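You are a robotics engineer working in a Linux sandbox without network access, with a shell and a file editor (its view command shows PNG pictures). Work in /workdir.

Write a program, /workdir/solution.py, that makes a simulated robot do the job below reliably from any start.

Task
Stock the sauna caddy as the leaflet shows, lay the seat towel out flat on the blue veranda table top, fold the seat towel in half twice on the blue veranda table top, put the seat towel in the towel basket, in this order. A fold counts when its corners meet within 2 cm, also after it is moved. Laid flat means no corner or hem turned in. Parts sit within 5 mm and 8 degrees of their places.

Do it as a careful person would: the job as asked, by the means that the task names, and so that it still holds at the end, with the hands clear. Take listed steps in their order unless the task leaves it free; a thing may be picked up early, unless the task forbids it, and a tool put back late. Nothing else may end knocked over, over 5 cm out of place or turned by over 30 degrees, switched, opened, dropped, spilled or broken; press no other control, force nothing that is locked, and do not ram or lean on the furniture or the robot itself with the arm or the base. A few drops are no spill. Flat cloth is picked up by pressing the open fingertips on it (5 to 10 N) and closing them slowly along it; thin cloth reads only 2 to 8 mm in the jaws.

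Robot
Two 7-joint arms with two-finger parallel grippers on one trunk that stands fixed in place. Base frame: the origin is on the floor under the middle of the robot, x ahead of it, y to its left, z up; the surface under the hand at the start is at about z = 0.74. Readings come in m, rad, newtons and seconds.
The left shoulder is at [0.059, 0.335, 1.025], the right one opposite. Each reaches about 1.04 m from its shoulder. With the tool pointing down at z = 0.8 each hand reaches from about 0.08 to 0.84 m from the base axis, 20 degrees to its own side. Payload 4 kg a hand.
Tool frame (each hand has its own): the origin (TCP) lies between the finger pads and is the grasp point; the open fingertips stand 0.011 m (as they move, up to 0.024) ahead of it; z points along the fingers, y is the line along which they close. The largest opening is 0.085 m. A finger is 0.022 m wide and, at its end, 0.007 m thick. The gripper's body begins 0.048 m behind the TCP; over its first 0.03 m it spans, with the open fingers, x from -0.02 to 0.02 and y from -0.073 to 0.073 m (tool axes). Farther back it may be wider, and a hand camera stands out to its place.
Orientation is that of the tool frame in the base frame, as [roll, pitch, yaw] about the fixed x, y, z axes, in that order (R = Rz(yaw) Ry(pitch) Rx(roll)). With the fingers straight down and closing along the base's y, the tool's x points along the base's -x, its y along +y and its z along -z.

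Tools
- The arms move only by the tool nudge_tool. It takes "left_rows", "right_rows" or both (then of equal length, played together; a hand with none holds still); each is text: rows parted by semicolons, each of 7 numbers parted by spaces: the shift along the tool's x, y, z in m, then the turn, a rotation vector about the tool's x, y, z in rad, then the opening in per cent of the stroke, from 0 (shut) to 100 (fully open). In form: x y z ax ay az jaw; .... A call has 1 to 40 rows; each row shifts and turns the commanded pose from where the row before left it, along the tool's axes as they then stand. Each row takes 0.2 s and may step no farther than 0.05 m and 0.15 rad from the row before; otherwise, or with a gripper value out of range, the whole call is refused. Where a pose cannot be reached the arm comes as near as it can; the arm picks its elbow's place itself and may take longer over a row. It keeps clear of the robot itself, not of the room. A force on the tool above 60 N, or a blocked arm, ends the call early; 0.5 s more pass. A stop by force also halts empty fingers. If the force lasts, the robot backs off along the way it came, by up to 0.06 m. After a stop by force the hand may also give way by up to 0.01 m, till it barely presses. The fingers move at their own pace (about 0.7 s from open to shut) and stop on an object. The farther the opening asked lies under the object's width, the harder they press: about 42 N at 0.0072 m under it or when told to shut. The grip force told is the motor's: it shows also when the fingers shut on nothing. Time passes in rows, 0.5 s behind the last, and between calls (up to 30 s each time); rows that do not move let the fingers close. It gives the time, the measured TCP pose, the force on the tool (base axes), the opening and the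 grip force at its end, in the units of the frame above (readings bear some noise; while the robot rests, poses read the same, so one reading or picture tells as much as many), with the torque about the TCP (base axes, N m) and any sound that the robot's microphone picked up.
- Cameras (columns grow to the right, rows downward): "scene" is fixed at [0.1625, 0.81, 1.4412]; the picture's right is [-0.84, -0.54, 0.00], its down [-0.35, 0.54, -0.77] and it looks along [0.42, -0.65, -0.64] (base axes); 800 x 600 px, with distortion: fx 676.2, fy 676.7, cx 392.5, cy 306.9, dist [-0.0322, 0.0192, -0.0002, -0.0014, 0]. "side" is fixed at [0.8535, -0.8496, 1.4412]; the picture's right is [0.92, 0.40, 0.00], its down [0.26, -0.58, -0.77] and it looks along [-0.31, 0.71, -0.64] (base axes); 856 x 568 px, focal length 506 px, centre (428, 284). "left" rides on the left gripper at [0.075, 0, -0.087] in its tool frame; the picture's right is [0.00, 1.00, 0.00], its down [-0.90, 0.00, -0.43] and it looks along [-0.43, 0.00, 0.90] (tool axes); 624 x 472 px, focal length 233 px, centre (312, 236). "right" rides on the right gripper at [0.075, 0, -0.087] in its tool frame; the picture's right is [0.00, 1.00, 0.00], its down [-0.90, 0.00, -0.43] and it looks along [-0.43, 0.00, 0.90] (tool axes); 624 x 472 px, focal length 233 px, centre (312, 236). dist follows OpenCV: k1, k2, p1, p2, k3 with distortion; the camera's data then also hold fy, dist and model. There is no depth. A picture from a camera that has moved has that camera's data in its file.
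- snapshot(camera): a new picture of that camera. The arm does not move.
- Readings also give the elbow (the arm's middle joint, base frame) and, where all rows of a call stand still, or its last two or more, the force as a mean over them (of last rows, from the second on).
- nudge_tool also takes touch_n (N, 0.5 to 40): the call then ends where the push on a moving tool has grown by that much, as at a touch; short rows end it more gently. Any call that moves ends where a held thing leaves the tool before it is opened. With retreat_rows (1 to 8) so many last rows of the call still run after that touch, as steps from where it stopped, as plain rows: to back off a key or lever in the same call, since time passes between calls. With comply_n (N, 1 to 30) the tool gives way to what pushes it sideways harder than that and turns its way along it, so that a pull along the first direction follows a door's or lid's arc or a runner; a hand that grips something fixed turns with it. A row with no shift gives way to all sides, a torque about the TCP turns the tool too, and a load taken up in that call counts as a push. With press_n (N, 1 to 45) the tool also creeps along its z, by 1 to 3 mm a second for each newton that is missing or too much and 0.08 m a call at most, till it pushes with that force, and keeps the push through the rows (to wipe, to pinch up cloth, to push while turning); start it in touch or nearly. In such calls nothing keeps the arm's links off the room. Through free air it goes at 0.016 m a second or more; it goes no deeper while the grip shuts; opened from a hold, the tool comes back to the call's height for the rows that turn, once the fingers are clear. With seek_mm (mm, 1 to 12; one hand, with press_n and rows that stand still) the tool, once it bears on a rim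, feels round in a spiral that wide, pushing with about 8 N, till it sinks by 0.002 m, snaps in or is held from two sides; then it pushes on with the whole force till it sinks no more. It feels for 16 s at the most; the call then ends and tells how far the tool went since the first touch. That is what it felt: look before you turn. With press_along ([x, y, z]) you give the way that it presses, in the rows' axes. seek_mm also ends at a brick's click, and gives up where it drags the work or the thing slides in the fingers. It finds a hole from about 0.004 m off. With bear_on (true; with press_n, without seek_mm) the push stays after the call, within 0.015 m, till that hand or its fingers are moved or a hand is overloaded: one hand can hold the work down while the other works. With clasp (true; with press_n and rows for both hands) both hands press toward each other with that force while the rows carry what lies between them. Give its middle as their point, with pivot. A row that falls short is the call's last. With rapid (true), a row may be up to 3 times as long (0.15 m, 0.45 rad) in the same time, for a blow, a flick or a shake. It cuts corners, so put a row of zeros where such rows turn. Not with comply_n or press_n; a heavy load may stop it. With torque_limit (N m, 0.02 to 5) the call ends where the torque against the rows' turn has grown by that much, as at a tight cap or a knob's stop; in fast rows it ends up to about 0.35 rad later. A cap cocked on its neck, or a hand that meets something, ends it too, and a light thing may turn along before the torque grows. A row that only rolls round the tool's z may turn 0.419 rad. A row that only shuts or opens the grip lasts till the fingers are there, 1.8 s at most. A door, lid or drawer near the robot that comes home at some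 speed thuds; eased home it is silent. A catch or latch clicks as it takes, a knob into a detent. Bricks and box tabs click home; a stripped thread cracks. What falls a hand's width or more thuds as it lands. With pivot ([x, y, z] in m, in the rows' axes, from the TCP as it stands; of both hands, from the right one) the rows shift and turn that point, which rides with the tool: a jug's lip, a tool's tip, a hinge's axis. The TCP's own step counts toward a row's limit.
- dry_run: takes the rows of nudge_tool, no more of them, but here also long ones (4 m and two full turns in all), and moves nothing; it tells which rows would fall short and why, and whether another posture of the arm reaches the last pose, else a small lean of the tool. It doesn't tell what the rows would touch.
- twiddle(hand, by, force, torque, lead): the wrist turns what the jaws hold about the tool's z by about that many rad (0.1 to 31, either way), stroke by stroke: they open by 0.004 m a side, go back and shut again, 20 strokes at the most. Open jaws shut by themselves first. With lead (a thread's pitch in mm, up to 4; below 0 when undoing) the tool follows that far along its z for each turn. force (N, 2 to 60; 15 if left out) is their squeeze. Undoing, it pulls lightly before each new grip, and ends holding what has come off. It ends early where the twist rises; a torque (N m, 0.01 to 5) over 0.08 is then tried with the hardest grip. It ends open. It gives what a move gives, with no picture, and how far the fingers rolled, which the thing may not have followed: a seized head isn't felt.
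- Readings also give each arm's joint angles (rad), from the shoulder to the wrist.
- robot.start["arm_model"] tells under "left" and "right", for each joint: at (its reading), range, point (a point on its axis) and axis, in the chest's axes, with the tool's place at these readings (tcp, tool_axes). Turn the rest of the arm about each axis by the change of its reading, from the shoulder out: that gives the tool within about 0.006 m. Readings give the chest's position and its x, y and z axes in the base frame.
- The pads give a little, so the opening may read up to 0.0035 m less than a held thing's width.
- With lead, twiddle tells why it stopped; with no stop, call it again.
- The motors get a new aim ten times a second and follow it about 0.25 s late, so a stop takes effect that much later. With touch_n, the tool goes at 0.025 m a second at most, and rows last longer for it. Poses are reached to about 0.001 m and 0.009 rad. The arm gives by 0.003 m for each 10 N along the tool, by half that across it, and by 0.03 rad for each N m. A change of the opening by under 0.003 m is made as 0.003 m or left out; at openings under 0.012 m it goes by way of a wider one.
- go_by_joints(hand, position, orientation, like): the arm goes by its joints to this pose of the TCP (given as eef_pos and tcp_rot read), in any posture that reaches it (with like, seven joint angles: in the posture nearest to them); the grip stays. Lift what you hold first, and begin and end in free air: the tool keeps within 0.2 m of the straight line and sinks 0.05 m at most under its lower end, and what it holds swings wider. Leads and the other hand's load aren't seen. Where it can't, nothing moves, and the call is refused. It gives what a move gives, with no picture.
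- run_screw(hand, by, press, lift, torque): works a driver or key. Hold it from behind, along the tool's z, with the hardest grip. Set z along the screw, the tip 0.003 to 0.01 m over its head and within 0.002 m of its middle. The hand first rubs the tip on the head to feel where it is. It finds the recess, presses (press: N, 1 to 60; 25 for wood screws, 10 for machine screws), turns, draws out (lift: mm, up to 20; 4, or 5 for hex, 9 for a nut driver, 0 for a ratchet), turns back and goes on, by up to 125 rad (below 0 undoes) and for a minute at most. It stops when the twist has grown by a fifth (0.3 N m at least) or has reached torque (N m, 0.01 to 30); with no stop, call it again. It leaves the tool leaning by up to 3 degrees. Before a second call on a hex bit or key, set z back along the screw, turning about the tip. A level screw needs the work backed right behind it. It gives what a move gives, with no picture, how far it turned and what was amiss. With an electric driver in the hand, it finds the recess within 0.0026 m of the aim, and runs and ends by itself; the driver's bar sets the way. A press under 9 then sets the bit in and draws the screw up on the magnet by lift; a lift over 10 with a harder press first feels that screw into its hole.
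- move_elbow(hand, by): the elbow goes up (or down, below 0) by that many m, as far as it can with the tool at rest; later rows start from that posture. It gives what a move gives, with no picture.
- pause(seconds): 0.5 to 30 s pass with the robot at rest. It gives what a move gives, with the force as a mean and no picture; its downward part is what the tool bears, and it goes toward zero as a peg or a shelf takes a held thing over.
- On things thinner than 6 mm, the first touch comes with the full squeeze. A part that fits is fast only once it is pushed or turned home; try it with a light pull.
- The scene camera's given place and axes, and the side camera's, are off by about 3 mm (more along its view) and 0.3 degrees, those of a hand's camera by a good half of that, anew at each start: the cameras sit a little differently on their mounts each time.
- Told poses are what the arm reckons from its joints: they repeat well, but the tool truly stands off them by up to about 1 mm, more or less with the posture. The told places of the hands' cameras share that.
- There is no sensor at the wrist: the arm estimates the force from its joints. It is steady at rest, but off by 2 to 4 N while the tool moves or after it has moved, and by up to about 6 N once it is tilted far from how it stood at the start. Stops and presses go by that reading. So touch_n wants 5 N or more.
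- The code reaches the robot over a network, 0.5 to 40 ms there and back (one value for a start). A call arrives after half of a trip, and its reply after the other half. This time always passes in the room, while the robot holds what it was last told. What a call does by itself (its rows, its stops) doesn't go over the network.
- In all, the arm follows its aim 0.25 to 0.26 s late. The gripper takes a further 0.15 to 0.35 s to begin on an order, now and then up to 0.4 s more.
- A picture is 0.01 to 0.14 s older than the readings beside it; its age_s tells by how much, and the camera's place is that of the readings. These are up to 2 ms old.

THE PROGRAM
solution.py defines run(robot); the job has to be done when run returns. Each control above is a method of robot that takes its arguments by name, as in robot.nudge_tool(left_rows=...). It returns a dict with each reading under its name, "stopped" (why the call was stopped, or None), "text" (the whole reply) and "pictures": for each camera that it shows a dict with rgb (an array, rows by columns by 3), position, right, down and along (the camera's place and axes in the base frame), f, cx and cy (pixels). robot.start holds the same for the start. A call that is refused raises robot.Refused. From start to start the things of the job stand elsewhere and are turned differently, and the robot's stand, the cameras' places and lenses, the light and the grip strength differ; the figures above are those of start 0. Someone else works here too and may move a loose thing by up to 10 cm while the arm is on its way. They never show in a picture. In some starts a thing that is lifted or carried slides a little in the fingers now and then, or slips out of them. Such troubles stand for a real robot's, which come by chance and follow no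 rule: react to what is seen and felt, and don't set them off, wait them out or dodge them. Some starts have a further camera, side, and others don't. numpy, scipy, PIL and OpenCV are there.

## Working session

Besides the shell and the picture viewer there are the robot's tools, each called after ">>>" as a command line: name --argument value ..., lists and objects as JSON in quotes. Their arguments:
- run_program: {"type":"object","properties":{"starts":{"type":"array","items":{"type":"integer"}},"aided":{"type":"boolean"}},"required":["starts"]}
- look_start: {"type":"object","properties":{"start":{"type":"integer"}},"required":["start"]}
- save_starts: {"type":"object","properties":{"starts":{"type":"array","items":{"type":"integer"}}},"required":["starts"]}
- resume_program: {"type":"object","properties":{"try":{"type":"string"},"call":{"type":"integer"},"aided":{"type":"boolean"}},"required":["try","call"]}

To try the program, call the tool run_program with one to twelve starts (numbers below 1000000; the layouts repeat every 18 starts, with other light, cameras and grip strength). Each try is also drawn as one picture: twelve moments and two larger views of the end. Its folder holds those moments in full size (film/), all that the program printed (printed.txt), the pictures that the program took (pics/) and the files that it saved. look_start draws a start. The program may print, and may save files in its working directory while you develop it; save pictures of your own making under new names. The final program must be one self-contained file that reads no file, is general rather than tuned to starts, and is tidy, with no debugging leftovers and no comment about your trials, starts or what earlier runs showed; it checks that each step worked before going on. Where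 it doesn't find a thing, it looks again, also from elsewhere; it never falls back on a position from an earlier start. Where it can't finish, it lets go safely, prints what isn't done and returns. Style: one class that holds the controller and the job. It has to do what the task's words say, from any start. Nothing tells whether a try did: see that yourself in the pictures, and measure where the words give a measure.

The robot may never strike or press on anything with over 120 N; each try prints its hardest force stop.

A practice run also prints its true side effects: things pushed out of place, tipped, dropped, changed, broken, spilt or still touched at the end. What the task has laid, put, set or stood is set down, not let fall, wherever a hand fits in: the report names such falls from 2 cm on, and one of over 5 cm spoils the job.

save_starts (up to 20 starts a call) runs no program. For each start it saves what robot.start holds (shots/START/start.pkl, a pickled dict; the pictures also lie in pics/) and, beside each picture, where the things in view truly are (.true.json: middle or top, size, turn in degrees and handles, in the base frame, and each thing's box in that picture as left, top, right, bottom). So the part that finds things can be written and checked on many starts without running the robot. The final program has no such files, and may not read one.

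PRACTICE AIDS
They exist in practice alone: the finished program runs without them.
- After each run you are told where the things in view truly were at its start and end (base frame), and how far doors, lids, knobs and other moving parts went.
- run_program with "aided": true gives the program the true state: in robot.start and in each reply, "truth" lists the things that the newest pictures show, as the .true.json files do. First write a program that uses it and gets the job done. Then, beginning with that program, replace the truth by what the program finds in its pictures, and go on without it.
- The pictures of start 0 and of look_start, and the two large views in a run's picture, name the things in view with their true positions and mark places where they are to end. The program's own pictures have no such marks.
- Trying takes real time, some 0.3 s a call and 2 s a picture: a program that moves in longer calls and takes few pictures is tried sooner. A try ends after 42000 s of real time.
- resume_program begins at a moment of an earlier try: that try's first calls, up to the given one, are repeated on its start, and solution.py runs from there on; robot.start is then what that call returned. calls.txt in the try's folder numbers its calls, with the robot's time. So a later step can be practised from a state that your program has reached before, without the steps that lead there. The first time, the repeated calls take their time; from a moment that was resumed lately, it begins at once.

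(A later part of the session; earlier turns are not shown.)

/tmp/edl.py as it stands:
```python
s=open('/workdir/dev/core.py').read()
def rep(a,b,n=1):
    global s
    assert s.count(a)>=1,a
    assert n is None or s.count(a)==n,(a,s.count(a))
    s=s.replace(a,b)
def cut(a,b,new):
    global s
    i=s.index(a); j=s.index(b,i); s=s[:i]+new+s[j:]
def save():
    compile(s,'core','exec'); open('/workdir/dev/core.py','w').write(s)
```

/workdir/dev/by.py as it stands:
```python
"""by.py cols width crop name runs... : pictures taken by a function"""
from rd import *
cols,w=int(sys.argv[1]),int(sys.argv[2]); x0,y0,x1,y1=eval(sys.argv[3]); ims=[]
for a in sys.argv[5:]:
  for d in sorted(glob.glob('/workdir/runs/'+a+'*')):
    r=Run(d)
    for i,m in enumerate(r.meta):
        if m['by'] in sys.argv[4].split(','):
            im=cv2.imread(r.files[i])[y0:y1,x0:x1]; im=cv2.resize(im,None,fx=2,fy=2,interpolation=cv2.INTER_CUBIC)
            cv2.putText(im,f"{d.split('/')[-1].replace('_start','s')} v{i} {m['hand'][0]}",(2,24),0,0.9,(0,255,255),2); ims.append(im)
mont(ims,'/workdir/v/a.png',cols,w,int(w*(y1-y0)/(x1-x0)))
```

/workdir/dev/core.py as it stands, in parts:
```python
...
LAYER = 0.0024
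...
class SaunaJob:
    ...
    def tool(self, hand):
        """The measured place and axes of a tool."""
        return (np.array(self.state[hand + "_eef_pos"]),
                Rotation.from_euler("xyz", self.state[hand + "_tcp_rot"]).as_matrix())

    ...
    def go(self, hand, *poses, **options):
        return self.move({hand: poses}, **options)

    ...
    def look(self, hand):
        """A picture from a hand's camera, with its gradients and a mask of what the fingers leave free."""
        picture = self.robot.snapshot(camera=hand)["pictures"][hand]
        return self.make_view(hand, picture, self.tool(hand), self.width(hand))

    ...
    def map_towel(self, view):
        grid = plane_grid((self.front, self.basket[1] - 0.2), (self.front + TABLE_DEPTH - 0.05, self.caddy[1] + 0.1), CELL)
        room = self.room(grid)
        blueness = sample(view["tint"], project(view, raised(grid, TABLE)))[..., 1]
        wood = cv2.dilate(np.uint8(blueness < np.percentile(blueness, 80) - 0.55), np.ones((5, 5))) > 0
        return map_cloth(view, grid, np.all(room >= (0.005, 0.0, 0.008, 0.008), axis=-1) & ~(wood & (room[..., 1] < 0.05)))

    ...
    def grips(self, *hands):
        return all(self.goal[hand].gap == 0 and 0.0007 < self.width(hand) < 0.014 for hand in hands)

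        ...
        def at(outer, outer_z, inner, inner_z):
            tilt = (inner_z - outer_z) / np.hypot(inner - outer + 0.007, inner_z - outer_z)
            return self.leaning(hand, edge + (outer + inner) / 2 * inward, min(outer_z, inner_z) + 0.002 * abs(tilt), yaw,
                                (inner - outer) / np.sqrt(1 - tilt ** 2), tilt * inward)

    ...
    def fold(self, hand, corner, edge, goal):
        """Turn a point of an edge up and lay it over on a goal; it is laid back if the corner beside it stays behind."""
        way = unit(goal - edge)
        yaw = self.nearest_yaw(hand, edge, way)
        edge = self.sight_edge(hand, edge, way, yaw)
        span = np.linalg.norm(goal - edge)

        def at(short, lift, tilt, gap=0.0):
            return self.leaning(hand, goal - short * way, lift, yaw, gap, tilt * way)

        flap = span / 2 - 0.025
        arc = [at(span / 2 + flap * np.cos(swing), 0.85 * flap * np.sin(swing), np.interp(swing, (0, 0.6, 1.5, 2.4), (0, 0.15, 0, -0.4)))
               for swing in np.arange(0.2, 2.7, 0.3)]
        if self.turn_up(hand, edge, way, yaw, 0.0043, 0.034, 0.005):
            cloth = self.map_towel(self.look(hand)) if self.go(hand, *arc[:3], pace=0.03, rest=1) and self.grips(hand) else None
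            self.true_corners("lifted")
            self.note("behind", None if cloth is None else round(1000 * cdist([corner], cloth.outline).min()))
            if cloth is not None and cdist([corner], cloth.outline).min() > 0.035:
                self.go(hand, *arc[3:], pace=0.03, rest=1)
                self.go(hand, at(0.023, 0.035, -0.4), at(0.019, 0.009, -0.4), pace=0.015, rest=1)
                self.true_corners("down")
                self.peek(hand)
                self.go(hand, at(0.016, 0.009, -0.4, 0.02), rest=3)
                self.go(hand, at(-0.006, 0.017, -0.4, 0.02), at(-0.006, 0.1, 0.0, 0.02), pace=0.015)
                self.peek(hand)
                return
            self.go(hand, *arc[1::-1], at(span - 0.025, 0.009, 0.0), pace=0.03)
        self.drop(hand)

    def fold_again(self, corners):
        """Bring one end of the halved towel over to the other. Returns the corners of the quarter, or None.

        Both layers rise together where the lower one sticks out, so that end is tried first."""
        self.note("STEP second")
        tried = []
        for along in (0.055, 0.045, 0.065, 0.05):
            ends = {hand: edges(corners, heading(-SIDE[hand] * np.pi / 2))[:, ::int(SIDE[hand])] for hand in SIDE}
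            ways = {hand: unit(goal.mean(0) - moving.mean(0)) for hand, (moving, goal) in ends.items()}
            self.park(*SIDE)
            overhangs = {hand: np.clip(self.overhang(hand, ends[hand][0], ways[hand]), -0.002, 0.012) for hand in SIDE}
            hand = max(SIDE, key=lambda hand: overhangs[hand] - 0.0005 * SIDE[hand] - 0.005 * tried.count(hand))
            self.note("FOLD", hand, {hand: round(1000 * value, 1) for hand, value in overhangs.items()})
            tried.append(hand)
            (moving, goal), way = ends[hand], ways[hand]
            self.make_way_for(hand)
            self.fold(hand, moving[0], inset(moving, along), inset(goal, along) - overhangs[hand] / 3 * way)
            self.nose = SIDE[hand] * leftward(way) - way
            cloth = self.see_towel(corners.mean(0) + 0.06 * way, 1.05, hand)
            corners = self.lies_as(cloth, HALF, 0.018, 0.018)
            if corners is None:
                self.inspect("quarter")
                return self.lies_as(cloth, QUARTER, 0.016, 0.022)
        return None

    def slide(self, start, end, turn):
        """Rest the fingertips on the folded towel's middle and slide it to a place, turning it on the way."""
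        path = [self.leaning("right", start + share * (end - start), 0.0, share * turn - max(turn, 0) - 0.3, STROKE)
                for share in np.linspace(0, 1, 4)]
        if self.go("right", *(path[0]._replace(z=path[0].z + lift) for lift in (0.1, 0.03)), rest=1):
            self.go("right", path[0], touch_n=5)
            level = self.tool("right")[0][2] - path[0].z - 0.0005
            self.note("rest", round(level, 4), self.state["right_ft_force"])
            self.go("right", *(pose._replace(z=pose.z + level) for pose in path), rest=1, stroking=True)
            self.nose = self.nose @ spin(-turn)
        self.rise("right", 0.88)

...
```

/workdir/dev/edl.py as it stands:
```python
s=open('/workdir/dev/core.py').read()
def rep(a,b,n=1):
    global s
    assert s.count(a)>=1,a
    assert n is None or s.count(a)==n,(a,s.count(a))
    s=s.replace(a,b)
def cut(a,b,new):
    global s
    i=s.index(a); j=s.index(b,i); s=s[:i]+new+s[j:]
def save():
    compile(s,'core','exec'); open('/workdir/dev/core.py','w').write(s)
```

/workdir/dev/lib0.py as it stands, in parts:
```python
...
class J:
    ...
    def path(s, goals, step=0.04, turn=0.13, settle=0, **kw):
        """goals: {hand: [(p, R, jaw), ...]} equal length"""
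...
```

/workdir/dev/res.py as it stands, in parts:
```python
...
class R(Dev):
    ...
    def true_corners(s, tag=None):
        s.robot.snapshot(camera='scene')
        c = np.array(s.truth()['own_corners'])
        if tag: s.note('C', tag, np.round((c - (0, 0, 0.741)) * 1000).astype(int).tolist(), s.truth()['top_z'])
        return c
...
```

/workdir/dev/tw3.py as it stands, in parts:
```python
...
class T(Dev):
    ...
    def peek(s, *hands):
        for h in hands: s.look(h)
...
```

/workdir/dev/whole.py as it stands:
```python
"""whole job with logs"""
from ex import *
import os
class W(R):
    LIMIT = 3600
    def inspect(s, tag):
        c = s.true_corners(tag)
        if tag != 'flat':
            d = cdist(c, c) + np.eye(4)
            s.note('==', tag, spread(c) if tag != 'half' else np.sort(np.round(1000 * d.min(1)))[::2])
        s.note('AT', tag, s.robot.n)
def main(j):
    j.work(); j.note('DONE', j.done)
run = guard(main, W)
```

View /workdir/v/a.png

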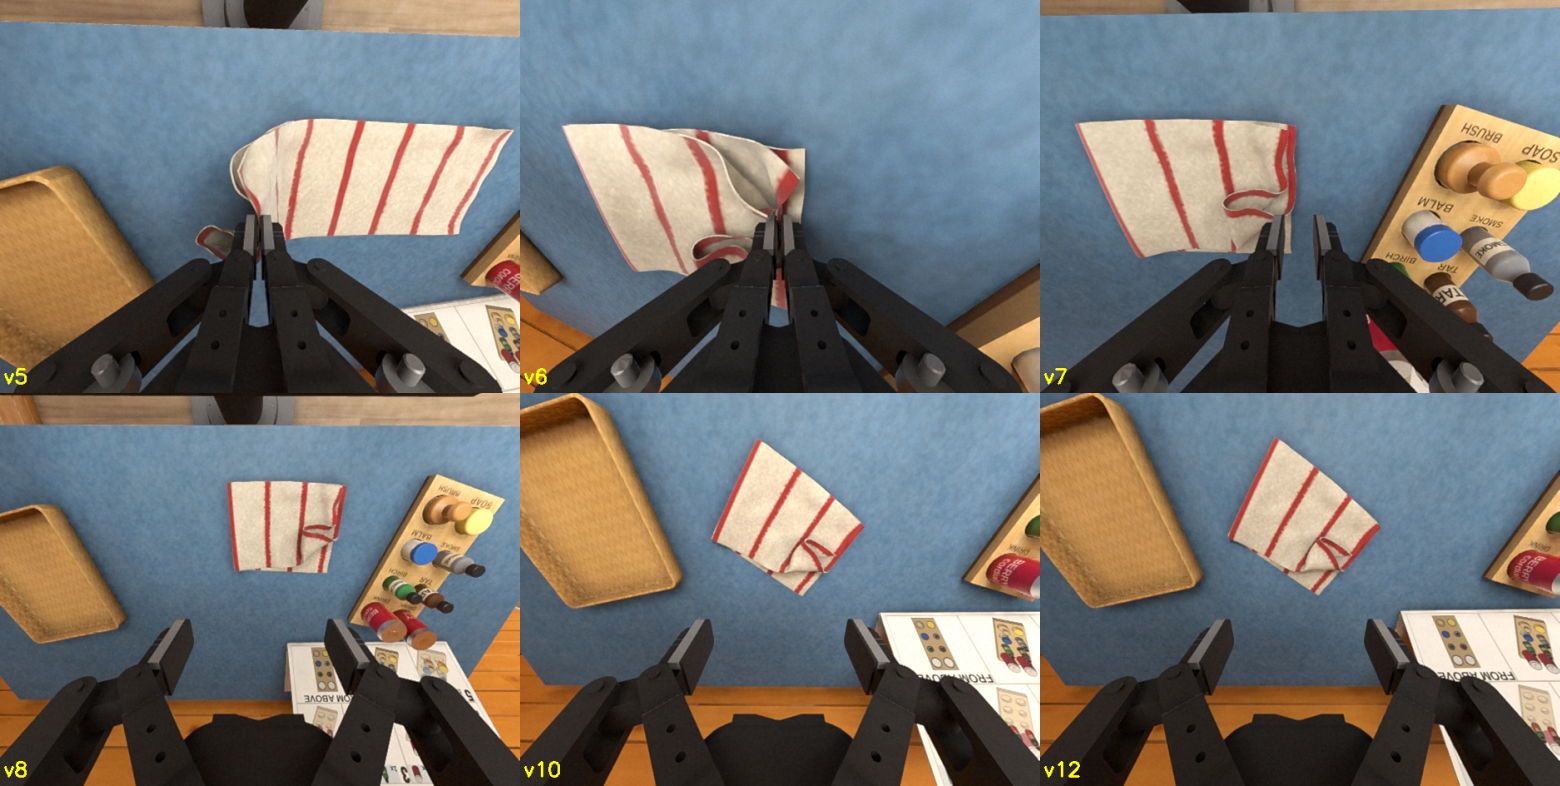

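```bash
cd /workdir && for d in runs/059* runs/06[01]* runs/079* runs/08* runs/09[0-5]* runs/100*; do l=$(grep -h -m1 "C quarter" $d/log.txt 2>/dev/null| sed 's/.*C quarter//'); [ -n "$l" ] && echo $d $l; done; grep -n "def fold\b" -A32 dev/core_093.py | grep -n "arc\|lift\|tilt" | head -12
```

```text
runs/059_start11 [[320, -171, 23], [319, -181, 0], [321, -176, 3], [318, -180, 7]] 0.765
runs/060_start11 [[304, -180, 9], [319, -171, 0], [320, -164, 3], [312, -189, 0]] 0.759
runs/061_start11 [[318, -151, 17], [317, -158, 0], [318, -151, 4], [322, -165, 9]] 0.761
runs/079_start11 [[329, -156, 5], [324, -158, 2], [385, -157, 4], [392, -161, 3]] 0.758
runs/080_start11 [[338, -91, 33], [294, -195, 0], [297, -191, 4], [292, -188, 5]] 0.774
runs/081_start11 [[320, 268, 4], [314, -161, 8], [318, -154, 9], [322, 255, 14]] 0.755
runs/082_start11 [[332, 272, 0], [316, -157, 8], [319, -151, 9], [338, 264, 12]] 0.767
runs/083_start11 [[266, 61, 2], [315, -161, 8], [318, -155, 9], [351, -133, 3]] 0.79
runs/084_start23 [[404, -133, 6], [382, -188, 0], [382, -191, 5], [388, -135, 8]] 0.795
runs/084_start30 [[266, -195, 10], [263, -182, 0], [257, -182, 1], [267, -198, 11]] 0.769
runs/084_start31 [[354, -248, 0], [361, -245, 13], [370, -248, 11], [360, -242, 12]] 0.761
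runs/084_start35 [[333, -123, 4], [327, -117, 0], [327, -113, 2], [332, -127, 0]] 0.776
runs/086_start11 [[359, -169, 9], [314, -138, 0], [313, -142, 3], [323, -176, 0]] 0.776
runs/089_start11 [[302, -155, 6], [320, -157, 0], [311, -143, 1], [315, -199, 1]] 0.764
runs/091_start11 [[362, 222, 11], [340, -110, 8], [388, -206, 0], [357, 223, 7]] 0.772
runs/092_start11 [[375, -196, 5], [361, -192, 0], [368, -190, 0], [376, -190, 10]] 0.758
runs/093_start36 [[469, -206, 8], [462, -208, 5], [461, -207, 7], [464, -212, 8]] 0.759
runs/093_start38 [[333, -118, 8], [315, -197, 0], [312, -198, 4], [313, -148, 26]] 0.767
runs/093_start43 [[342, -197, 10], [330, -189, 0], [325, -195, 1], [334, -201, 9]] 0.758
runs/093_start46 [[378, -93, 19], [358, -86, 4], [362, -90, 0], [460, -11, 9]] 0.777
runs/093_start48 [[319, -193, 23], [306, -185, 1], [307, -193, 0], [408, -96, 5]] 0.772
runs/093_start51 [[458, -226, 2], [432, -208, 0], [440, -215, 0], [446, -194, 25]] 0.773
runs/093_start52 [[330, -113, 8], [318, -184, 0], [324, -194, 0], [347, -111, 6]] 0.769
runs/094_start48 [[337, -117, 29], [313, -198, 2], [311, -206, 0], [381, -113, 16]] 0.774
runs/100_start48 [[319, 231, 2], [317, 238, 6], [316, 232, 8], [323, 228, 0]] 0.757
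10:1486-        def at(hand, share, along, lift, tilt, gap=0.0):
12:1488-            return self.leaning(hand, edge + share * (goal - edge) + along * ways[hand], lift, yaws[hand], gap, tilt * ways[hand])
18:1494-        ready = lead(*((0, depth - gap / 2, lift, 0.05, gap) for lift in (0.12, 0.025)), rest=1)
31:1507-        lead(*((1, ahead - depth, lift, LEAN, 0.028) for ahead, lift in sweep[1:]), pace=0.012)
```

```bash
cd /workdir/dev; python3 - <<'E'
from edl import *
rep('''level = self.tool("right")[0][2] - path[0].z - 0.0005''','''level = max(self.tool("right")[0][2] - path[0].z - 0.002, LAYER)''')
rep('for along in (0.055, 0.045, 0.065, 0.05):','for along in self.ALONG + np.array([0.0, 0.005, -0.005, 0.0]):')
rep('''flap = span / 2 - 0.025
        arc = [at(span / 2 + flap * np.cos(swing), 0.85 * flap * np.sin(swing), np.interp(swing, (0, 0.6, 1.5, 2.4), (0, 0.15, 0, -0.4)))''',
'''flap = span / 2 - 0.025
        arc = [at(span / 2 + flap * np.cos(swing), self.ARC * flap * np.sin(swing), np.interp(swing, (0, 0.6, 1.5, 2.4), self.TILTS))''')
rep('''                self.go(hand, *arc[3:], pace=0.03, rest=1)
''','''                self.go(hand, *arc[3:], pace=0.03, rest=1)
                self.peek(hand)
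''')
save()
E
sed -i 's/    LIMIT = 3600/    LIMIT = 3600; ALONG = 0.07; ARC = 0.85; TILTS = (0, 0.15, 0, -0.4)/' whole.py
cd ..; echo "[dict(FROM='100_start48', DO='again', ALONG=0.068), dict(FROM='100_start48', DO='again', ALONG=0.078)]" > dev/variants.txt; echo 0 > dev/count.txt
```

```text
(no output)
```

>>> resume_program --try "093_start48" --call 270 --aided true

```text
start 48: the program ran to its end; ended at 530 s after 32 calls; force stops 0; side effects: none; picture: runs/105_start48/film.png
truly, at the start (base frame, m): sauna caddy middle [0.467, 0.405, 0.751], turned -106.0 degrees; brown scent bottle middle [0.365, 0.054, 0.785], turned -21.0 degrees; green scent bottle middle [0.593, 0.131, 0.785], turned -97.0 degrees; grey scent bottle middle [0.605, 0.192, 0.785], turned -51.0 degrees; foot balm pot middle [0.309, 0.153, 0.766], turned 176.0 degrees; round yellow soap middle [0.596, 0.03, 0.758], turned 32.0 degrees; round bath brush middle [0.281, 0.073, 0.773], turned -104.0 degrees; berry cordial can middle [0.476, 0.241, 0.786], turned 92.0 degrees; berry cordial can middle [0.479, 0.103, 0.786], turned 64.0 degrees; seat towel middle [0.396, -0.065, 0.759], its own corners [[0.406, 0.04, 0.741], [0.461, -0.108, 0.741], [0.342, -0.18, 0.742], [0.297, -0.013, 0.756]], 27% lying open; blue veranda table top top [0.57, 0.0, 0.74], turned -90.0 degrees; towel basket top [0.498, -0.392, 0.745], turned -77.0 degrees; sauna caddy leaflet middle [0.773, 0.359, 0.873], turned -89.0 degrees; towel basket middle [0.498, -0.392, 0.76], turned -77.0 degrees
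truly, at the end (base frame, m): sauna caddy middle [0.467, 0.405, 0.751], turned -106.0 degrees; brown scent bottle middle [0.517, 0.426, 0.793], turned -54.0 degrees; green scent bottle middle [0.498, 0.361, 0.793], turned -33.0 degrees; grey scent bottle middle [0.444, 0.448, 0.793], turned -51.0 degrees; foot balm pot middle [0.424, 0.379, 0.774], turned -172.0 degrees; round yellow soap middle [0.37, 0.468, 0.766], turned 36.0 degrees; round bath brush middle [0.35, 0.402, 0.781], turned -104.0 degrees; berry cordial can middle [0.573, 0.34, 0.794], turned -5.0 degrees; berry cordial can middle [0.592, 0.407, 0.794], turned 60.0 degrees; seat towel middle [0.387, 0.128, 0.746], its own corners [[0.313, 0.227, 0.742], [0.31, 0.242, 0.741], [0.326, 0.227, 0.768], [0.317, 0.224, 0.741]], 26% lying open; blue veranda table top top [0.57, 0.0, 0.74], turned -90.0 degrees; towel basket top [0.498, -0.392, 0.745], turned -77.0 degrees
```

>>> resume_program --try "093_start48" --call 270 --aided true

```text
start 48: the program ran to its end; ended at 532 s after 32 calls; force stops 0; side effects: none; picture: runs/106_start48/film.png
truly, at the start (base frame, m): sauna caddy middle [0.467, 0.405, 0.751], turned -106.0 degrees; brown scent bottle middle [0.365, 0.054, 0.785], turned -21.0 degrees; green scent bottle middle [0.593, 0.131, 0.785], turned -97.0 degrees; grey scent bottle middle [0.605, 0.192, 0.785], turned -51.0 degrees; foot balm pot middle [0.309, 0.153, 0.766], turned 176.0 degrees; round yellow soap middle [0.596, 0.03, 0.758], turned 32.0 degrees; round bath brush middle [0.281, 0.073, 0.773], turned -104.0 degrees; berry cordial can middle [0.476, 0.241, 0.786], turned 92.0 degrees; berry cordial can middle [0.479, 0.103, 0.786], turned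 64.0 degrees; seat towel middle [0.396, -0.065, 0.759], its own corners [[0.406, 0.04, 0.741], [0.461, -0.108, 0.741], [0.342, -0.18, 0.742], [0.297, -0.013, 0.756]], 27% lying open; blue veranda table top top [0.57, 0.0, 0.74], turned -90.0 degrees; towel basket top [0.498, -0.392, 0.745], turned -77.0 degrees; sauna caddy leaflet middle [0.773, 0.359, 0.873], turned -89.0 degrees; towel basket middle [0.498, -0.392, 0.76], turned -77.0 degrees
truly, at the end (base frame, m): sauna caddy middle [0.467, 0.405, 0.751], turned -106.0 degrees; brown scent bottle middle [0.517, 0.426, 0.793], turned -54.0 degrees; green scent bottle middle [0.498, 0.361, 0.793], turned -33.0 degrees; grey scent bottle middle [0.444, 0.448, 0.793], turned -51.0 degrees; foot balm pot middle [0.424, 0.379, 0.774], turned -172.0 degrees; round yellow soap middle [0.37, 0.468, 0.766], turned 36.0 degrees; round bath brush middle [0.35, 0.402, 0.781], turned -104.0 degrees; berry cordial can middle [0.573, 0.34, 0.794], turned -5.0 degrees; berry cordial can middle [0.592, 0.407, 0.794], turned 60.0 degrees; seat towel middle [0.393, 0.123, 0.744], its own corners [[0.318, 0.23, 0.742], [0.32, 0.229, 0.75], [0.322, 0.231, 0.752], [0.322, 0.226, 0.741]], 26% lying open; blue veranda table top top [0.57, 0.0, 0.74], turned -90.0 degrees; towel basket top [0.498, -0.392, 0.745], turned -77.0 degrees
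```

```bash
cd /workdir && for n in 105 106; do dev/lg $n | grep "VAR\|sighted\|eased\| C \|==\|behind"; done; cd dev; python3 by.py 4 390 '[20,40,520,400]' fold,peek 105 106
```

```text
[0 v-1 r0] VAR {'FROM': '100_start48','DO': 'again','ALONG': 0.068}
[15 v4 r29] sighted [ 0. -2.]
[18 v4 r54] eased [0.0027]
[21 v5 r64] C lifted [[317,228,2],[334,-151,120],[337,-163,106],[321,226,0]] 0.871
[21 v5 r64] behind 67
[25 v6 r87] C down [[312,226,2],[356,188,34],[352,172,28],[317,224,0]] 0.783
[32 v9 r102] C quarter [[313,227,1],[310,242,0],[326,227,27],[317,224,0]] 0.783
[32 v9 r102] == quarter 34
[0 v-1 r0] VAR {'FROM': '100_start48','DO': 'again','ALONG': 0.078}
[15 v4 r30] sighted [-0.4 -2. ]
[18 v4 r52] eased [0.0023]
[21 v5 r63] C lifted [[318,231,3],[321,-144,115],[319,-147,117],[323,227,0]] 0.867
[21 v5 r63] behind 54
[25 v6 r89] C down [[319,229,3],[324,227,14],[335,220,42],[323,225,0]] 0.783
[32 v9 r103] C quarter [[318,230,1],[320,229,9],[322,231,11],[322,226,0]] 0.754
[32 v9 r103] == quarter 12
```

View /workdir/v/a.png

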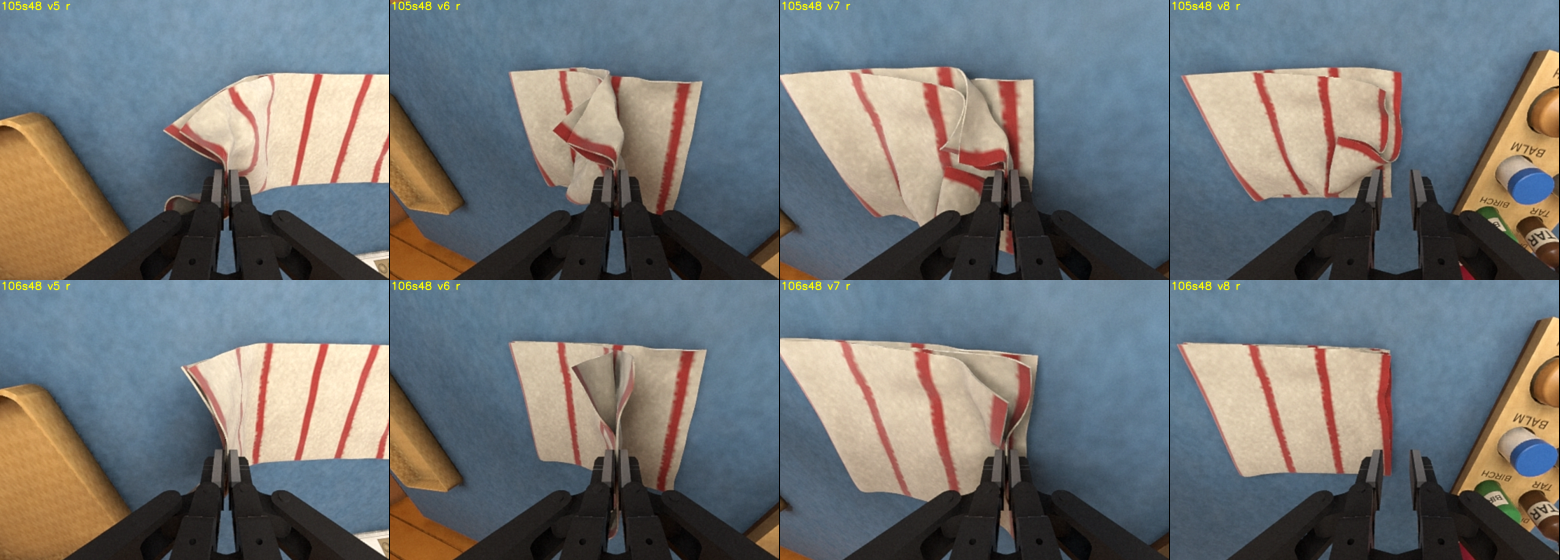

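```bash
cd /workdir/dev; python3 - <<'E'
from edl import *
rep('''at(span / 2 + flap * np.cos(swing), self.ARC * flap * np.sin(swing),''','''at(span / 2 + flap * np.cos(swing) * abs(np.cos(swing)) ** self.POW[int(swing > 1.57)], self.ARC * flap * np.sin(swing) ** (1 + self.POW[int(swing > 1.57)]) + self.BASE,''')
save()
E
sed -i 's/ALONG = 0.07;/ALONG = 0.07; POW = (0, 0); BASE = 0.0;/' whole.py
cd ..; echo "[dict(FROM='100_start48', DO='again', ALONG=a, POW=(0.65,0.5), ARC=0.84, BASE=0.012, TILTS=(0,0,0,-0.1)) for a in (0.068, 0.055)]" > dev/variants.txt; echo 0 > dev/count.txt
```

```text
(no output)
```

>>> resume_program --try "093_start48" --call 270 --aided true

```text
start 48: the program ran to its end; ended at 531 s after 32 calls; force stops 0; side effects: none; picture: runs/107_start48/film.png
truly, at the start (base frame, m): sauna caddy middle [0.467, 0.405, 0.751], turned -106.0 degrees; brown scent bottle middle [0.365, 0.054, 0.785], turned -21.0 degrees; green scent bottle middle [0.593, 0.131, 0.785], turned -97.0 degrees; grey scent bottle middle [0.605, 0.192, 0.785], turned -51.0 degrees; foot balm pot middle [0.309, 0.153, 0.766], turned 176.0 degrees; round yellow soap middle [0.596, 0.03, 0.758], turned 32.0 degrees; round bath brush middle [0.281, 0.073, 0.773], turned -104.0 degrees; berry cordial can middle [0.476, 0.241, 0.786], turned 92.0 degrees; berry cordial can middle [0.479, 0.103, 0.786], turned 64.0 degrees; seat towel middle [0.396, -0.065, 0.759], its own corners [[0.406, 0.04, 0.741], [0.461, -0.108, 0.741], [0.342, -0.18, 0.742], [0.297, -0.013, 0.756]], 27% lying open; blue veranda table top top [0.57, 0.0, 0.74], turned -90.0 degrees; towel basket top [0.498, -0.392, 0.745], turned -77.0 degrees; sauna caddy leaflet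 middle [0.773, 0.359, 0.873], turned -89.0 degrees; towel basket middle [0.498, -0.392, 0.76], turned -77.0 degrees
truly, at the end (base frame, m): sauna caddy middle [0.467, 0.405, 0.751], turned -106.0 degrees; brown scent bottle middle [0.517, 0.426, 0.793], turned -54.0 degrees; green scent bottle middle [0.498, 0.361, 0.793], turned -33.0 degrees; grey scent bottle middle [0.444, 0.448, 0.793], turned -51.0 degrees; foot balm pot middle [0.424, 0.379, 0.774], turned -172.0 degrees; round yellow soap middle [0.37, 0.468, 0.766], turned 36.0 degrees; round bath brush middle [0.35, 0.402, 0.781], turned -104.0 degrees; berry cordial can middle [0.573, 0.34, 0.794], turned -5.0 degrees; berry cordial can middle [0.592, 0.407, 0.794], turned 60.0 degrees; seat towel middle [0.389, 0.125, 0.746], its own corners [[0.317, 0.229, 0.742], [0.32, 0.241, 0.751], [0.324, 0.228, 0.758], [0.321, 0.226, 0.741]], 25% lying open; blue veranda table top top [0.57, 0.0, 0.74], turned -90.0 degrees; towel basket top [0.498, -0.392, 0.745], turned -77.0 degrees
```

>>> resume_program --try "093_start48" --call 270 --aided true

```text
start 48: the program ran to its end; ended at 532 s after 32 calls; force stops 0; side effects: none; picture: runs/108_start48/film.png
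truly, at the start (base frame, m): sauna caddy middle [0.467, 0.405, 0.751], turned -106.0 degrees; brown scent bottle middle [0.365, 0.054, 0.785], turned -21.0 degrees; green scent bottle middle [0.593, 0.131, 0.785], turned -97.0 degrees; grey scent bottle middle [0.605, 0.192, 0.785], turned -51.0 degrees; foot balm pot middle [0.309, 0.153, 0.766], turned 176.0 degrees; round yellow soap middle [0.596, 0.03, 0.758], turned 32.0 degrees; round bath brush middle [0.281, 0.073, 0.773], turned -104.0 degrees; berry cordial can middle [0.476, 0.241, 0.786], turned 92.0 degrees; berry cordial can middle [0.479, 0.103, 0.786], turned 64.0 degrees; seat towel middle [0.396, -0.065, 0.759], its own corners [[0.406, 0.04, 0.741], [0.461, -0.108, 0.741], [0.342, -0.18, 0.742], [0.297, -0.013, 0.756]], 27% lying open; blue veranda table top top [0.57, 0.0, 0.74], turned -90.0 degrees; towel basket top [0.498, -0.392, 0.745], turned -77.0 degrees; sauna caddy leaflet middle [0.773, 0.359, 0.873], turned -89.0 degrees; towel basket middle [0.498, -0.392, 0.76], turned -77.0 degrees
truly, at the end (base frame, m): sauna caddy middle [0.467, 0.405, 0.751], turned -106.0 degrees; brown scent bottle middle [0.517, 0.426, 0.793], turned -54.0 degrees; green scent bottle middle [0.498, 0.361, 0.793], turned -33.0 degrees; grey scent bottle middle [0.444, 0.448, 0.793], turned -51.0 degrees; foot balm pot middle [0.424, 0.379, 0.774], turned -172.0 degrees; round yellow soap middle [0.37, 0.468, 0.766], turned 36.0 degrees; round bath brush middle [0.35, 0.402, 0.781], turned -104.0 degrees; berry cordial can middle [0.573, 0.34, 0.794], turned -5.0 degrees; berry cordial can middle [0.592, 0.407, 0.794], turned 60.0 degrees; seat towel middle [0.389, 0.123, 0.745], its own corners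 [[0.319, 0.232, 0.742], [0.319, 0.236, 0.748], [0.318, 0.229, 0.749], [0.323, 0.228, 0.741]], 26% lying open; blue veranda table top top [0.57, 0.0, 0.74], turned -90.0 degrees; towel basket top [0.498, -0.392, 0.745], turned -77.0 degrees
```

```bash
cd /workdir && for n in 107 108; do dev/lg $n | grep "VAR\|sighted\|eased\| C \|==\|behind"; done; cd dev; python3 by.py 4 390 '[20,40,520,400]' fold,peek 107 108
```

```text
[0 v-1 r0] VAR {'FROM': '100_start48','DO': 'again','ALONG': 0.068,'POW': (0.65,0.5),'ARC': 0.84,'BASE': 0.012,'TILTS': (0,0,0,-0.1)}
[15 v4 r29] sighted [ 0. -2.]
[18 v4 r55] eased [0.0023]
[21 v5 r67] C lifted [[317,228,2],[322,-112,117],[349,-142,101],[321,226,0]] 0.863
[21 v5 r67] behind 78
[25 v6 r94] C down [[317,229,2],[354,192,38],[354,173,31],[322,226,0]] 0.779
[32 v9 r112] C quarter [[317,229,1],[320,241,10],[324,228,17],[321,226,0]] 0.775
[32 v9 r112] == quarter 18
[0 v-1 r0] VAR {'FROM': '100_start48','DO': 'again','ALONG': 0.055,'POW': (0.65,0.5),'ARC': 0.84,'BASE': 0.012,'TILTS': (0,0,0,-0.1)}
[15 v4 r30] sighted [-1.6 -3.2]
[18 v4 r53] eased [0.0023]
[21 v5 r63] C lifted [[318,231,4],[316,-104,119],[316,-105,112],[323,227,0]] 0.861
[21 v5 r63] behind 90
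[25 v6 r88] C down [[320,232,2],[323,231,22],[337,210,43],[323,229,0]] 0.784
[32 v9 r102] C quarter [[319,232,1],[319,236,7],[318,229,8],[323,228,0]] 0.78
[32 v9 r102] == quarter 11
```

View /workdir/v/a.png

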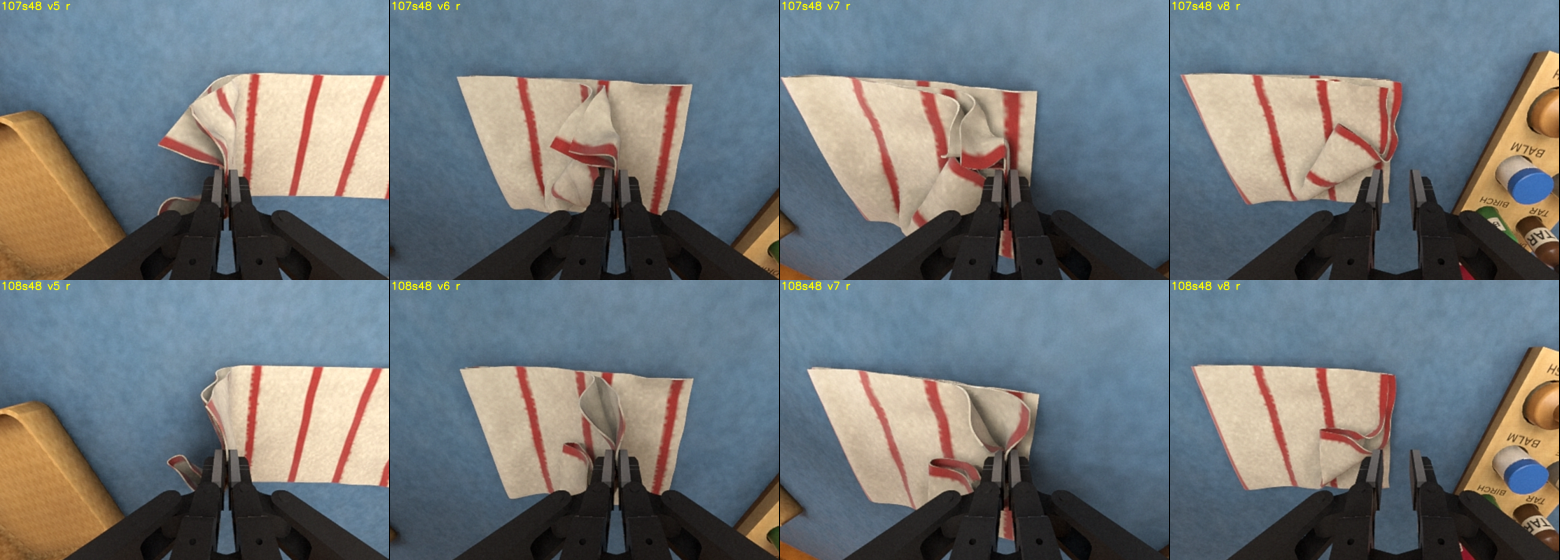

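```bash
cd /workdir/dev; python3 - <<'E'
from edl import *
rep('''            cloth = self.map_towel(self.look(hand)) if self.go(hand, *arc[:3], pace=0.03, rest=1) and self.grips(hand) else None
''','''            self.peek(hand)
            self.true_corners("pinched")
            self.go(hand, arc[0], pace=0.03, rest=1)  # dev
            self.peek(hand)
            cloth = self.map_towel(self.look(hand)) if self.go(hand, *arc[:3], pace=0.03, rest=1) and self.grips(hand) else None
''')
rep('''                self.go(hand, *arc[3:], pace=0.03, rest=1)
                self.peek(hand)
''','''                self.go(hand, *arc[3:], pace=0.03, rest=1)
''')
save()
E
cd ..; echo "[dict(FROM='100_start48', DO='again', ALONG=a, POW=(0.3,0.3), ARC=0.85, BASE=0.006, TILTS=(0,0.1,0,-0.3)) for a in (0.068, 0.074, 0.084)]" > dev/variants.txt; echo 0 > dev/count.txt
```

```text
(no output)
```

>>> resume_program --try "093_start48" --call 270 --aided true

```text
start 48: the program ran to its end; ended at 532 s after 35 calls; force stops 0; side effects: none; picture: runs/109_start48/film.png
truly, at the start (base frame, m): sauna caddy middle [0.467, 0.405, 0.751], turned -106.0 degrees; brown scent bottle middle [0.365, 0.054, 0.785], turned -21.0 degrees; green scent bottle middle [0.593, 0.131, 0.785], turned -97.0 degrees; grey scent bottle middle [0.605, 0.192, 0.785], turned -51.0 degrees; foot balm pot middle [0.309, 0.153, 0.766], turned 176.0 degrees; round yellow soap middle [0.596, 0.03, 0.758], turned 32.0 degrees; round bath brush middle [0.281, 0.073, 0.773], turned -104.0 degrees; berry cordial can middle [0.476, 0.241, 0.786], turned 92.0 degrees; berry cordial can middle [0.479, 0.103, 0.786], turned 64.0 degrees; seat towel middle [0.396, -0.065, 0.759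], its own corners [[0.406, 0.04, 0.741], [0.461, -0.108, 0.741], [0.342, -0.18, 0.742], [0.297, -0.013, 0.756]], 27% lying open; blue veranda table top top [0.57, 0.0, 0.74], turned -90.0 degrees; towel basket top [0.498, -0.392, 0.745], turned -77.0 degrees; sauna caddy leaflet middle [0.773, 0.359, 0.873], turned -89.0 degrees; towel basket middle [0.498, -0.392, 0.76], turned -77.0 degrees
truly, at the end (base frame, m): sauna caddy middle [0.467, 0.405, 0.751], turned -106.0 degrees; brown scent bottle middle [0.517, 0.426, 0.793], turned -54.0 degrees; green scent bottle middle [0.498, 0.361, 0.793], turned -33.0 degrees; grey scent bottle middle [0.444, 0.448, 0.793], turned -51.0 degrees; foot balm pot middle [0.424, 0.379, 0.774], turned -172.0 degrees; round yellow soap middle [0.37, 0.468, 0.766], turned 36.0 degrees; round bath brush middle [0.35, 0.402, 0.781], turned -104.0 degrees; berry cordial can middle [0.573, 0.34, 0.794], turned -5.0 degrees; berry cordial can middle [0.592, 0.407, 0.794], turned 60.0 degrees; seat towel middle [0.387, 0.127, 0.746], its own corners [[0.314, 0.23, 0.742], [0.311, 0.24, 0.743], [0.316, 0.225, 0.759], [0.318, 0.227, 0.741]], 26% lying open; blue veranda table top top [0.57, 0.0, 0.74], turned -90.0 degrees; towel basket top [0.498, -0.392, 0.745], turned -77.0 degrees
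```

>>> resume_program --try "093_start48" --call 270 --aided true

```text
start 48: the program ran to its end; ended at 533 s after 35 calls; force stops 0; side effects: none; picture: runs/110_start48/film.png
truly, at the start (base frame, m): sauna caddy middle [0.467, 0.405, 0.751], turned -106.0 degrees; brown scent bottle middle [0.365, 0.054, 0.785], turned -21.0 degrees; green scent bottle middle [0.593, 0.131, 0.785], turned -97.0 degrees; grey scent bottle middle [0.605, 0.192, 0.785], turned -51.0 degrees; foot balm pot middle [0.309, 0.153, 0.766], turned 176.0 degrees; round yellow soap middle [0.596, 0.03, 0.758], turned 32.0 degrees; round bath brush middle [0.281, 0.073, 0.773], turned -104.0 degrees; berry cordial can middle [0.476, 0.241, 0.786], turned 92.0 degrees; berry cordial can middle [0.479, 0.103, 0.786], turned 64.0 degrees; seat towel middle [0.396, -0.065, 0.759], its own corners [[0.406, 0.04, 0.741], [0.461, -0.108, 0.741], [0.342, -0.18, 0.742], [0.297, -0.013, 0.756]], 27% lying open; blue veranda table top top [0.57, 0.0, 0.74], turned -90.0 degrees; towel basket top [0.498, -0.392, 0.745], turned -77.0 degrees; sauna caddy leaflet middle [0.773, 0.359, 0.873], turned -89.0 degrees; towel basket middle [0.498, -0.392, 0.76], turned -77.0 degrees
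truly, at the end (base frame, m): sauna caddy middle [0.467, 0.405, 0.751], turned -106.0 degrees; brown scent bottle middle [0.517, 0.426, 0.793], turned -54.0 degrees; green scent bottle middle [0.498, 0.361, 0.793], turned -33.0 degrees; grey scent bottle middle [0.444, 0.448, 0.793], turned -51.0 degrees; foot balm pot middle [0.424, 0.379, 0.774], turned -172.0 degrees; round yellow soap middle [0.37, 0.468, 0.766], turned 36.0 degrees; round bath brush middle [0.35, 0.402, 0.781], turned -104.0 degrees; berry cordial can middle [0.573, 0.34, 0.794], turned -5.0 degrees; berry cordial can middle [0.592, 0.407, 0.794], turned 60.0 degrees; seat towel middle [0.392, 0.124, 0.744], its own corners [[0.318, 0.229, 0.742], [0.319, 0.231, 0.749], [0.322, 0.232, 0.752], [0.322, 0.226, 0.741]], 26% lying open; blue veranda table top top [0.57, 0.0, 0.74], turned -90.0 degrees; towel basket top [0.498, -0.392, 0.745], turned -77.0 degrees
```

>>> resume_program --try "093_start48" --call 270 --aided true

```text
start 48: the program ran to its end; ended at 533 s after 35 calls; force stops 0; side effects: none; picture: runs/111_start48/film.png
truly, at the start (base frame, m): sauna caddy middle [0.467, 0.405, 0.751], turned -106.0 degrees; brown scent bottle middle [0.365, 0.054, 0.785], turned -21.0 degrees; green scent bottle middle [0.593, 0.131, 0.785], turned -97.0 degrees; grey scent bottle middle [0.605, 0.192, 0.785], turned -51.0 degrees; foot balm pot middle [0.309, 0.153, 0.766], turned 176.0 degrees; round yellow soap middle [0.596, 0.03, 0.758], turned 32.0 degrees; round bath brush middle [0.281, 0.073, 0.773], turned -104.0 degrees; berry cordial can middle [0.476, 0.241, 0.786], turned 92.0 degrees; berry cordial can middle [0.479, 0.103, 0.786],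 turned 64.0 degrees; seat towel middle [0.396, -0.065, 0.759], its own corners [[0.406, 0.04, 0.741], [0.461, -0.108, 0.741], [0.342, -0.18, 0.742], [0.297, -0.013, 0.756]], 27% lying open; blue veranda table top top [0.57, 0.0, 0.74], turned -90.0 degrees; towel basket top [0.498, -0.392, 0.745], turned -77.0 degrees; sauna caddy leaflet middle [0.773, 0.359, 0.873], turned -89.0 degrees; towel basket middle [0.498, -0.392, 0.76], turned -77.0 degrees
truly, at the end (base frame, m): sauna caddy middle [0.467, 0.405, 0.751], turned -106.0 degrees; brown scent bottle middle [0.517, 0.426, 0.793], turned -54.0 degrees; green scent bottle middle [0.498, 0.361, 0.793], turned -33.0 degrees; grey scent bottle middle [0.444, 0.448, 0.793], turned -51.0 degrees; foot balm pot middle [0.424, 0.379, 0.774], turned -172.0 degrees; round yellow soap middle [0.37, 0.468, 0.766], turned 36.0 degrees; round bath brush middle [0.35, 0.402, 0.781], turned -104.0 degrees; berry cordial can middle [0.573, 0.34, 0.794], turned -5.0 degrees; berry cordial can middle [0.592, 0.407, 0.794], turned 60.0 degrees; seat towel middle [0.393, 0.124, 0.744], its own corners [[0.319, 0.23, 0.742], [0.322, 0.232, 0.748], [0.32, 0.232, 0.751], [0.324, 0.227, 0.741]], 26% lying open; blue veranda table top top [0.57, 0.0, 0.74], turned -90.0 degrees; towel basket top [0.498, -0.392, 0.745], turned -77.0 degrees
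```

```bash
cd /workdir && for n in 109 110 111; do dev/lg $n | grep "sighted\|eased\| C \|==\|behind"; done; cd dev; python3 by.py 5 340 '[110,60,470,360]' fold,peek 109 110 111
```

```text
[15 v4 r29] sighted [ 0.4 -1.6]
[18 v4 r54] eased [0.0023]
[20 v5 r56] C pinched [[318,230,1],[321,-189,34],[321,-206,14],[322,227,0]] 0.775
[25 v7 r73] C lifted [[318,230,3],[319,-107,133],[342,-151,101],[322,227,0]] 0.874
[25 v7 r73] behind 74
[28 v7 r101] C down [[317,230,2],[328,223,40],[330,206,38],[321,227,0]] 0.781
[35 v10 r115] C quarter [[314,230,1],[311,240,2],[316,225,18],[318,227,0]] 0.779
[35 v10 r115] == quarter 22
[15 v4 r32] sighted [ 0.  -1.6]
[18 v4 r57] eased [0.0023]
[20 v5 r59] C pinched [[318,231,3],[318,-196,9],[318,-203,14],[323,227,0]] 0.759
[25 v7 r78] C lifted [[318,231,3],[320,-131,116],[319,-133,117],[323,227,0]] 0.865
[25 v7 r78] behind 65
[28 v7 r106] C down [[319,229,3],[323,229,14],[332,220,40],[323,225,0]] 0.781
[35 v10 r119] C quarter [[318,229,1],[319,231,8],[322,232,11],[322,226,0]] 0.755
[35 v10 r119] == quarter 12
[15 v4 r30] sighted [ 0. -2.]
[18 v4 r54] eased [0.0023]
[20 v5 r56] C pinched [[318,231,4],[319,-198,3],[319,-206,3],[323,227,0]] 0.759
[25 v7 r75] C lifted [[318,231,3],[350,-151,85],[356,-160,87],[323,227,0]] 0.864
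[25 v7 r75] behind 71
[28 v7 r106] C down [[320,230,1],[324,231,11],[322,230,20],[324,227,0]] 0.764
[35 v10 r120] C quarter [[319,230,1],[322,232,7],[320,232,10],[324,227,0]] 0.755
[35 v10 r120] == quarter 11
```

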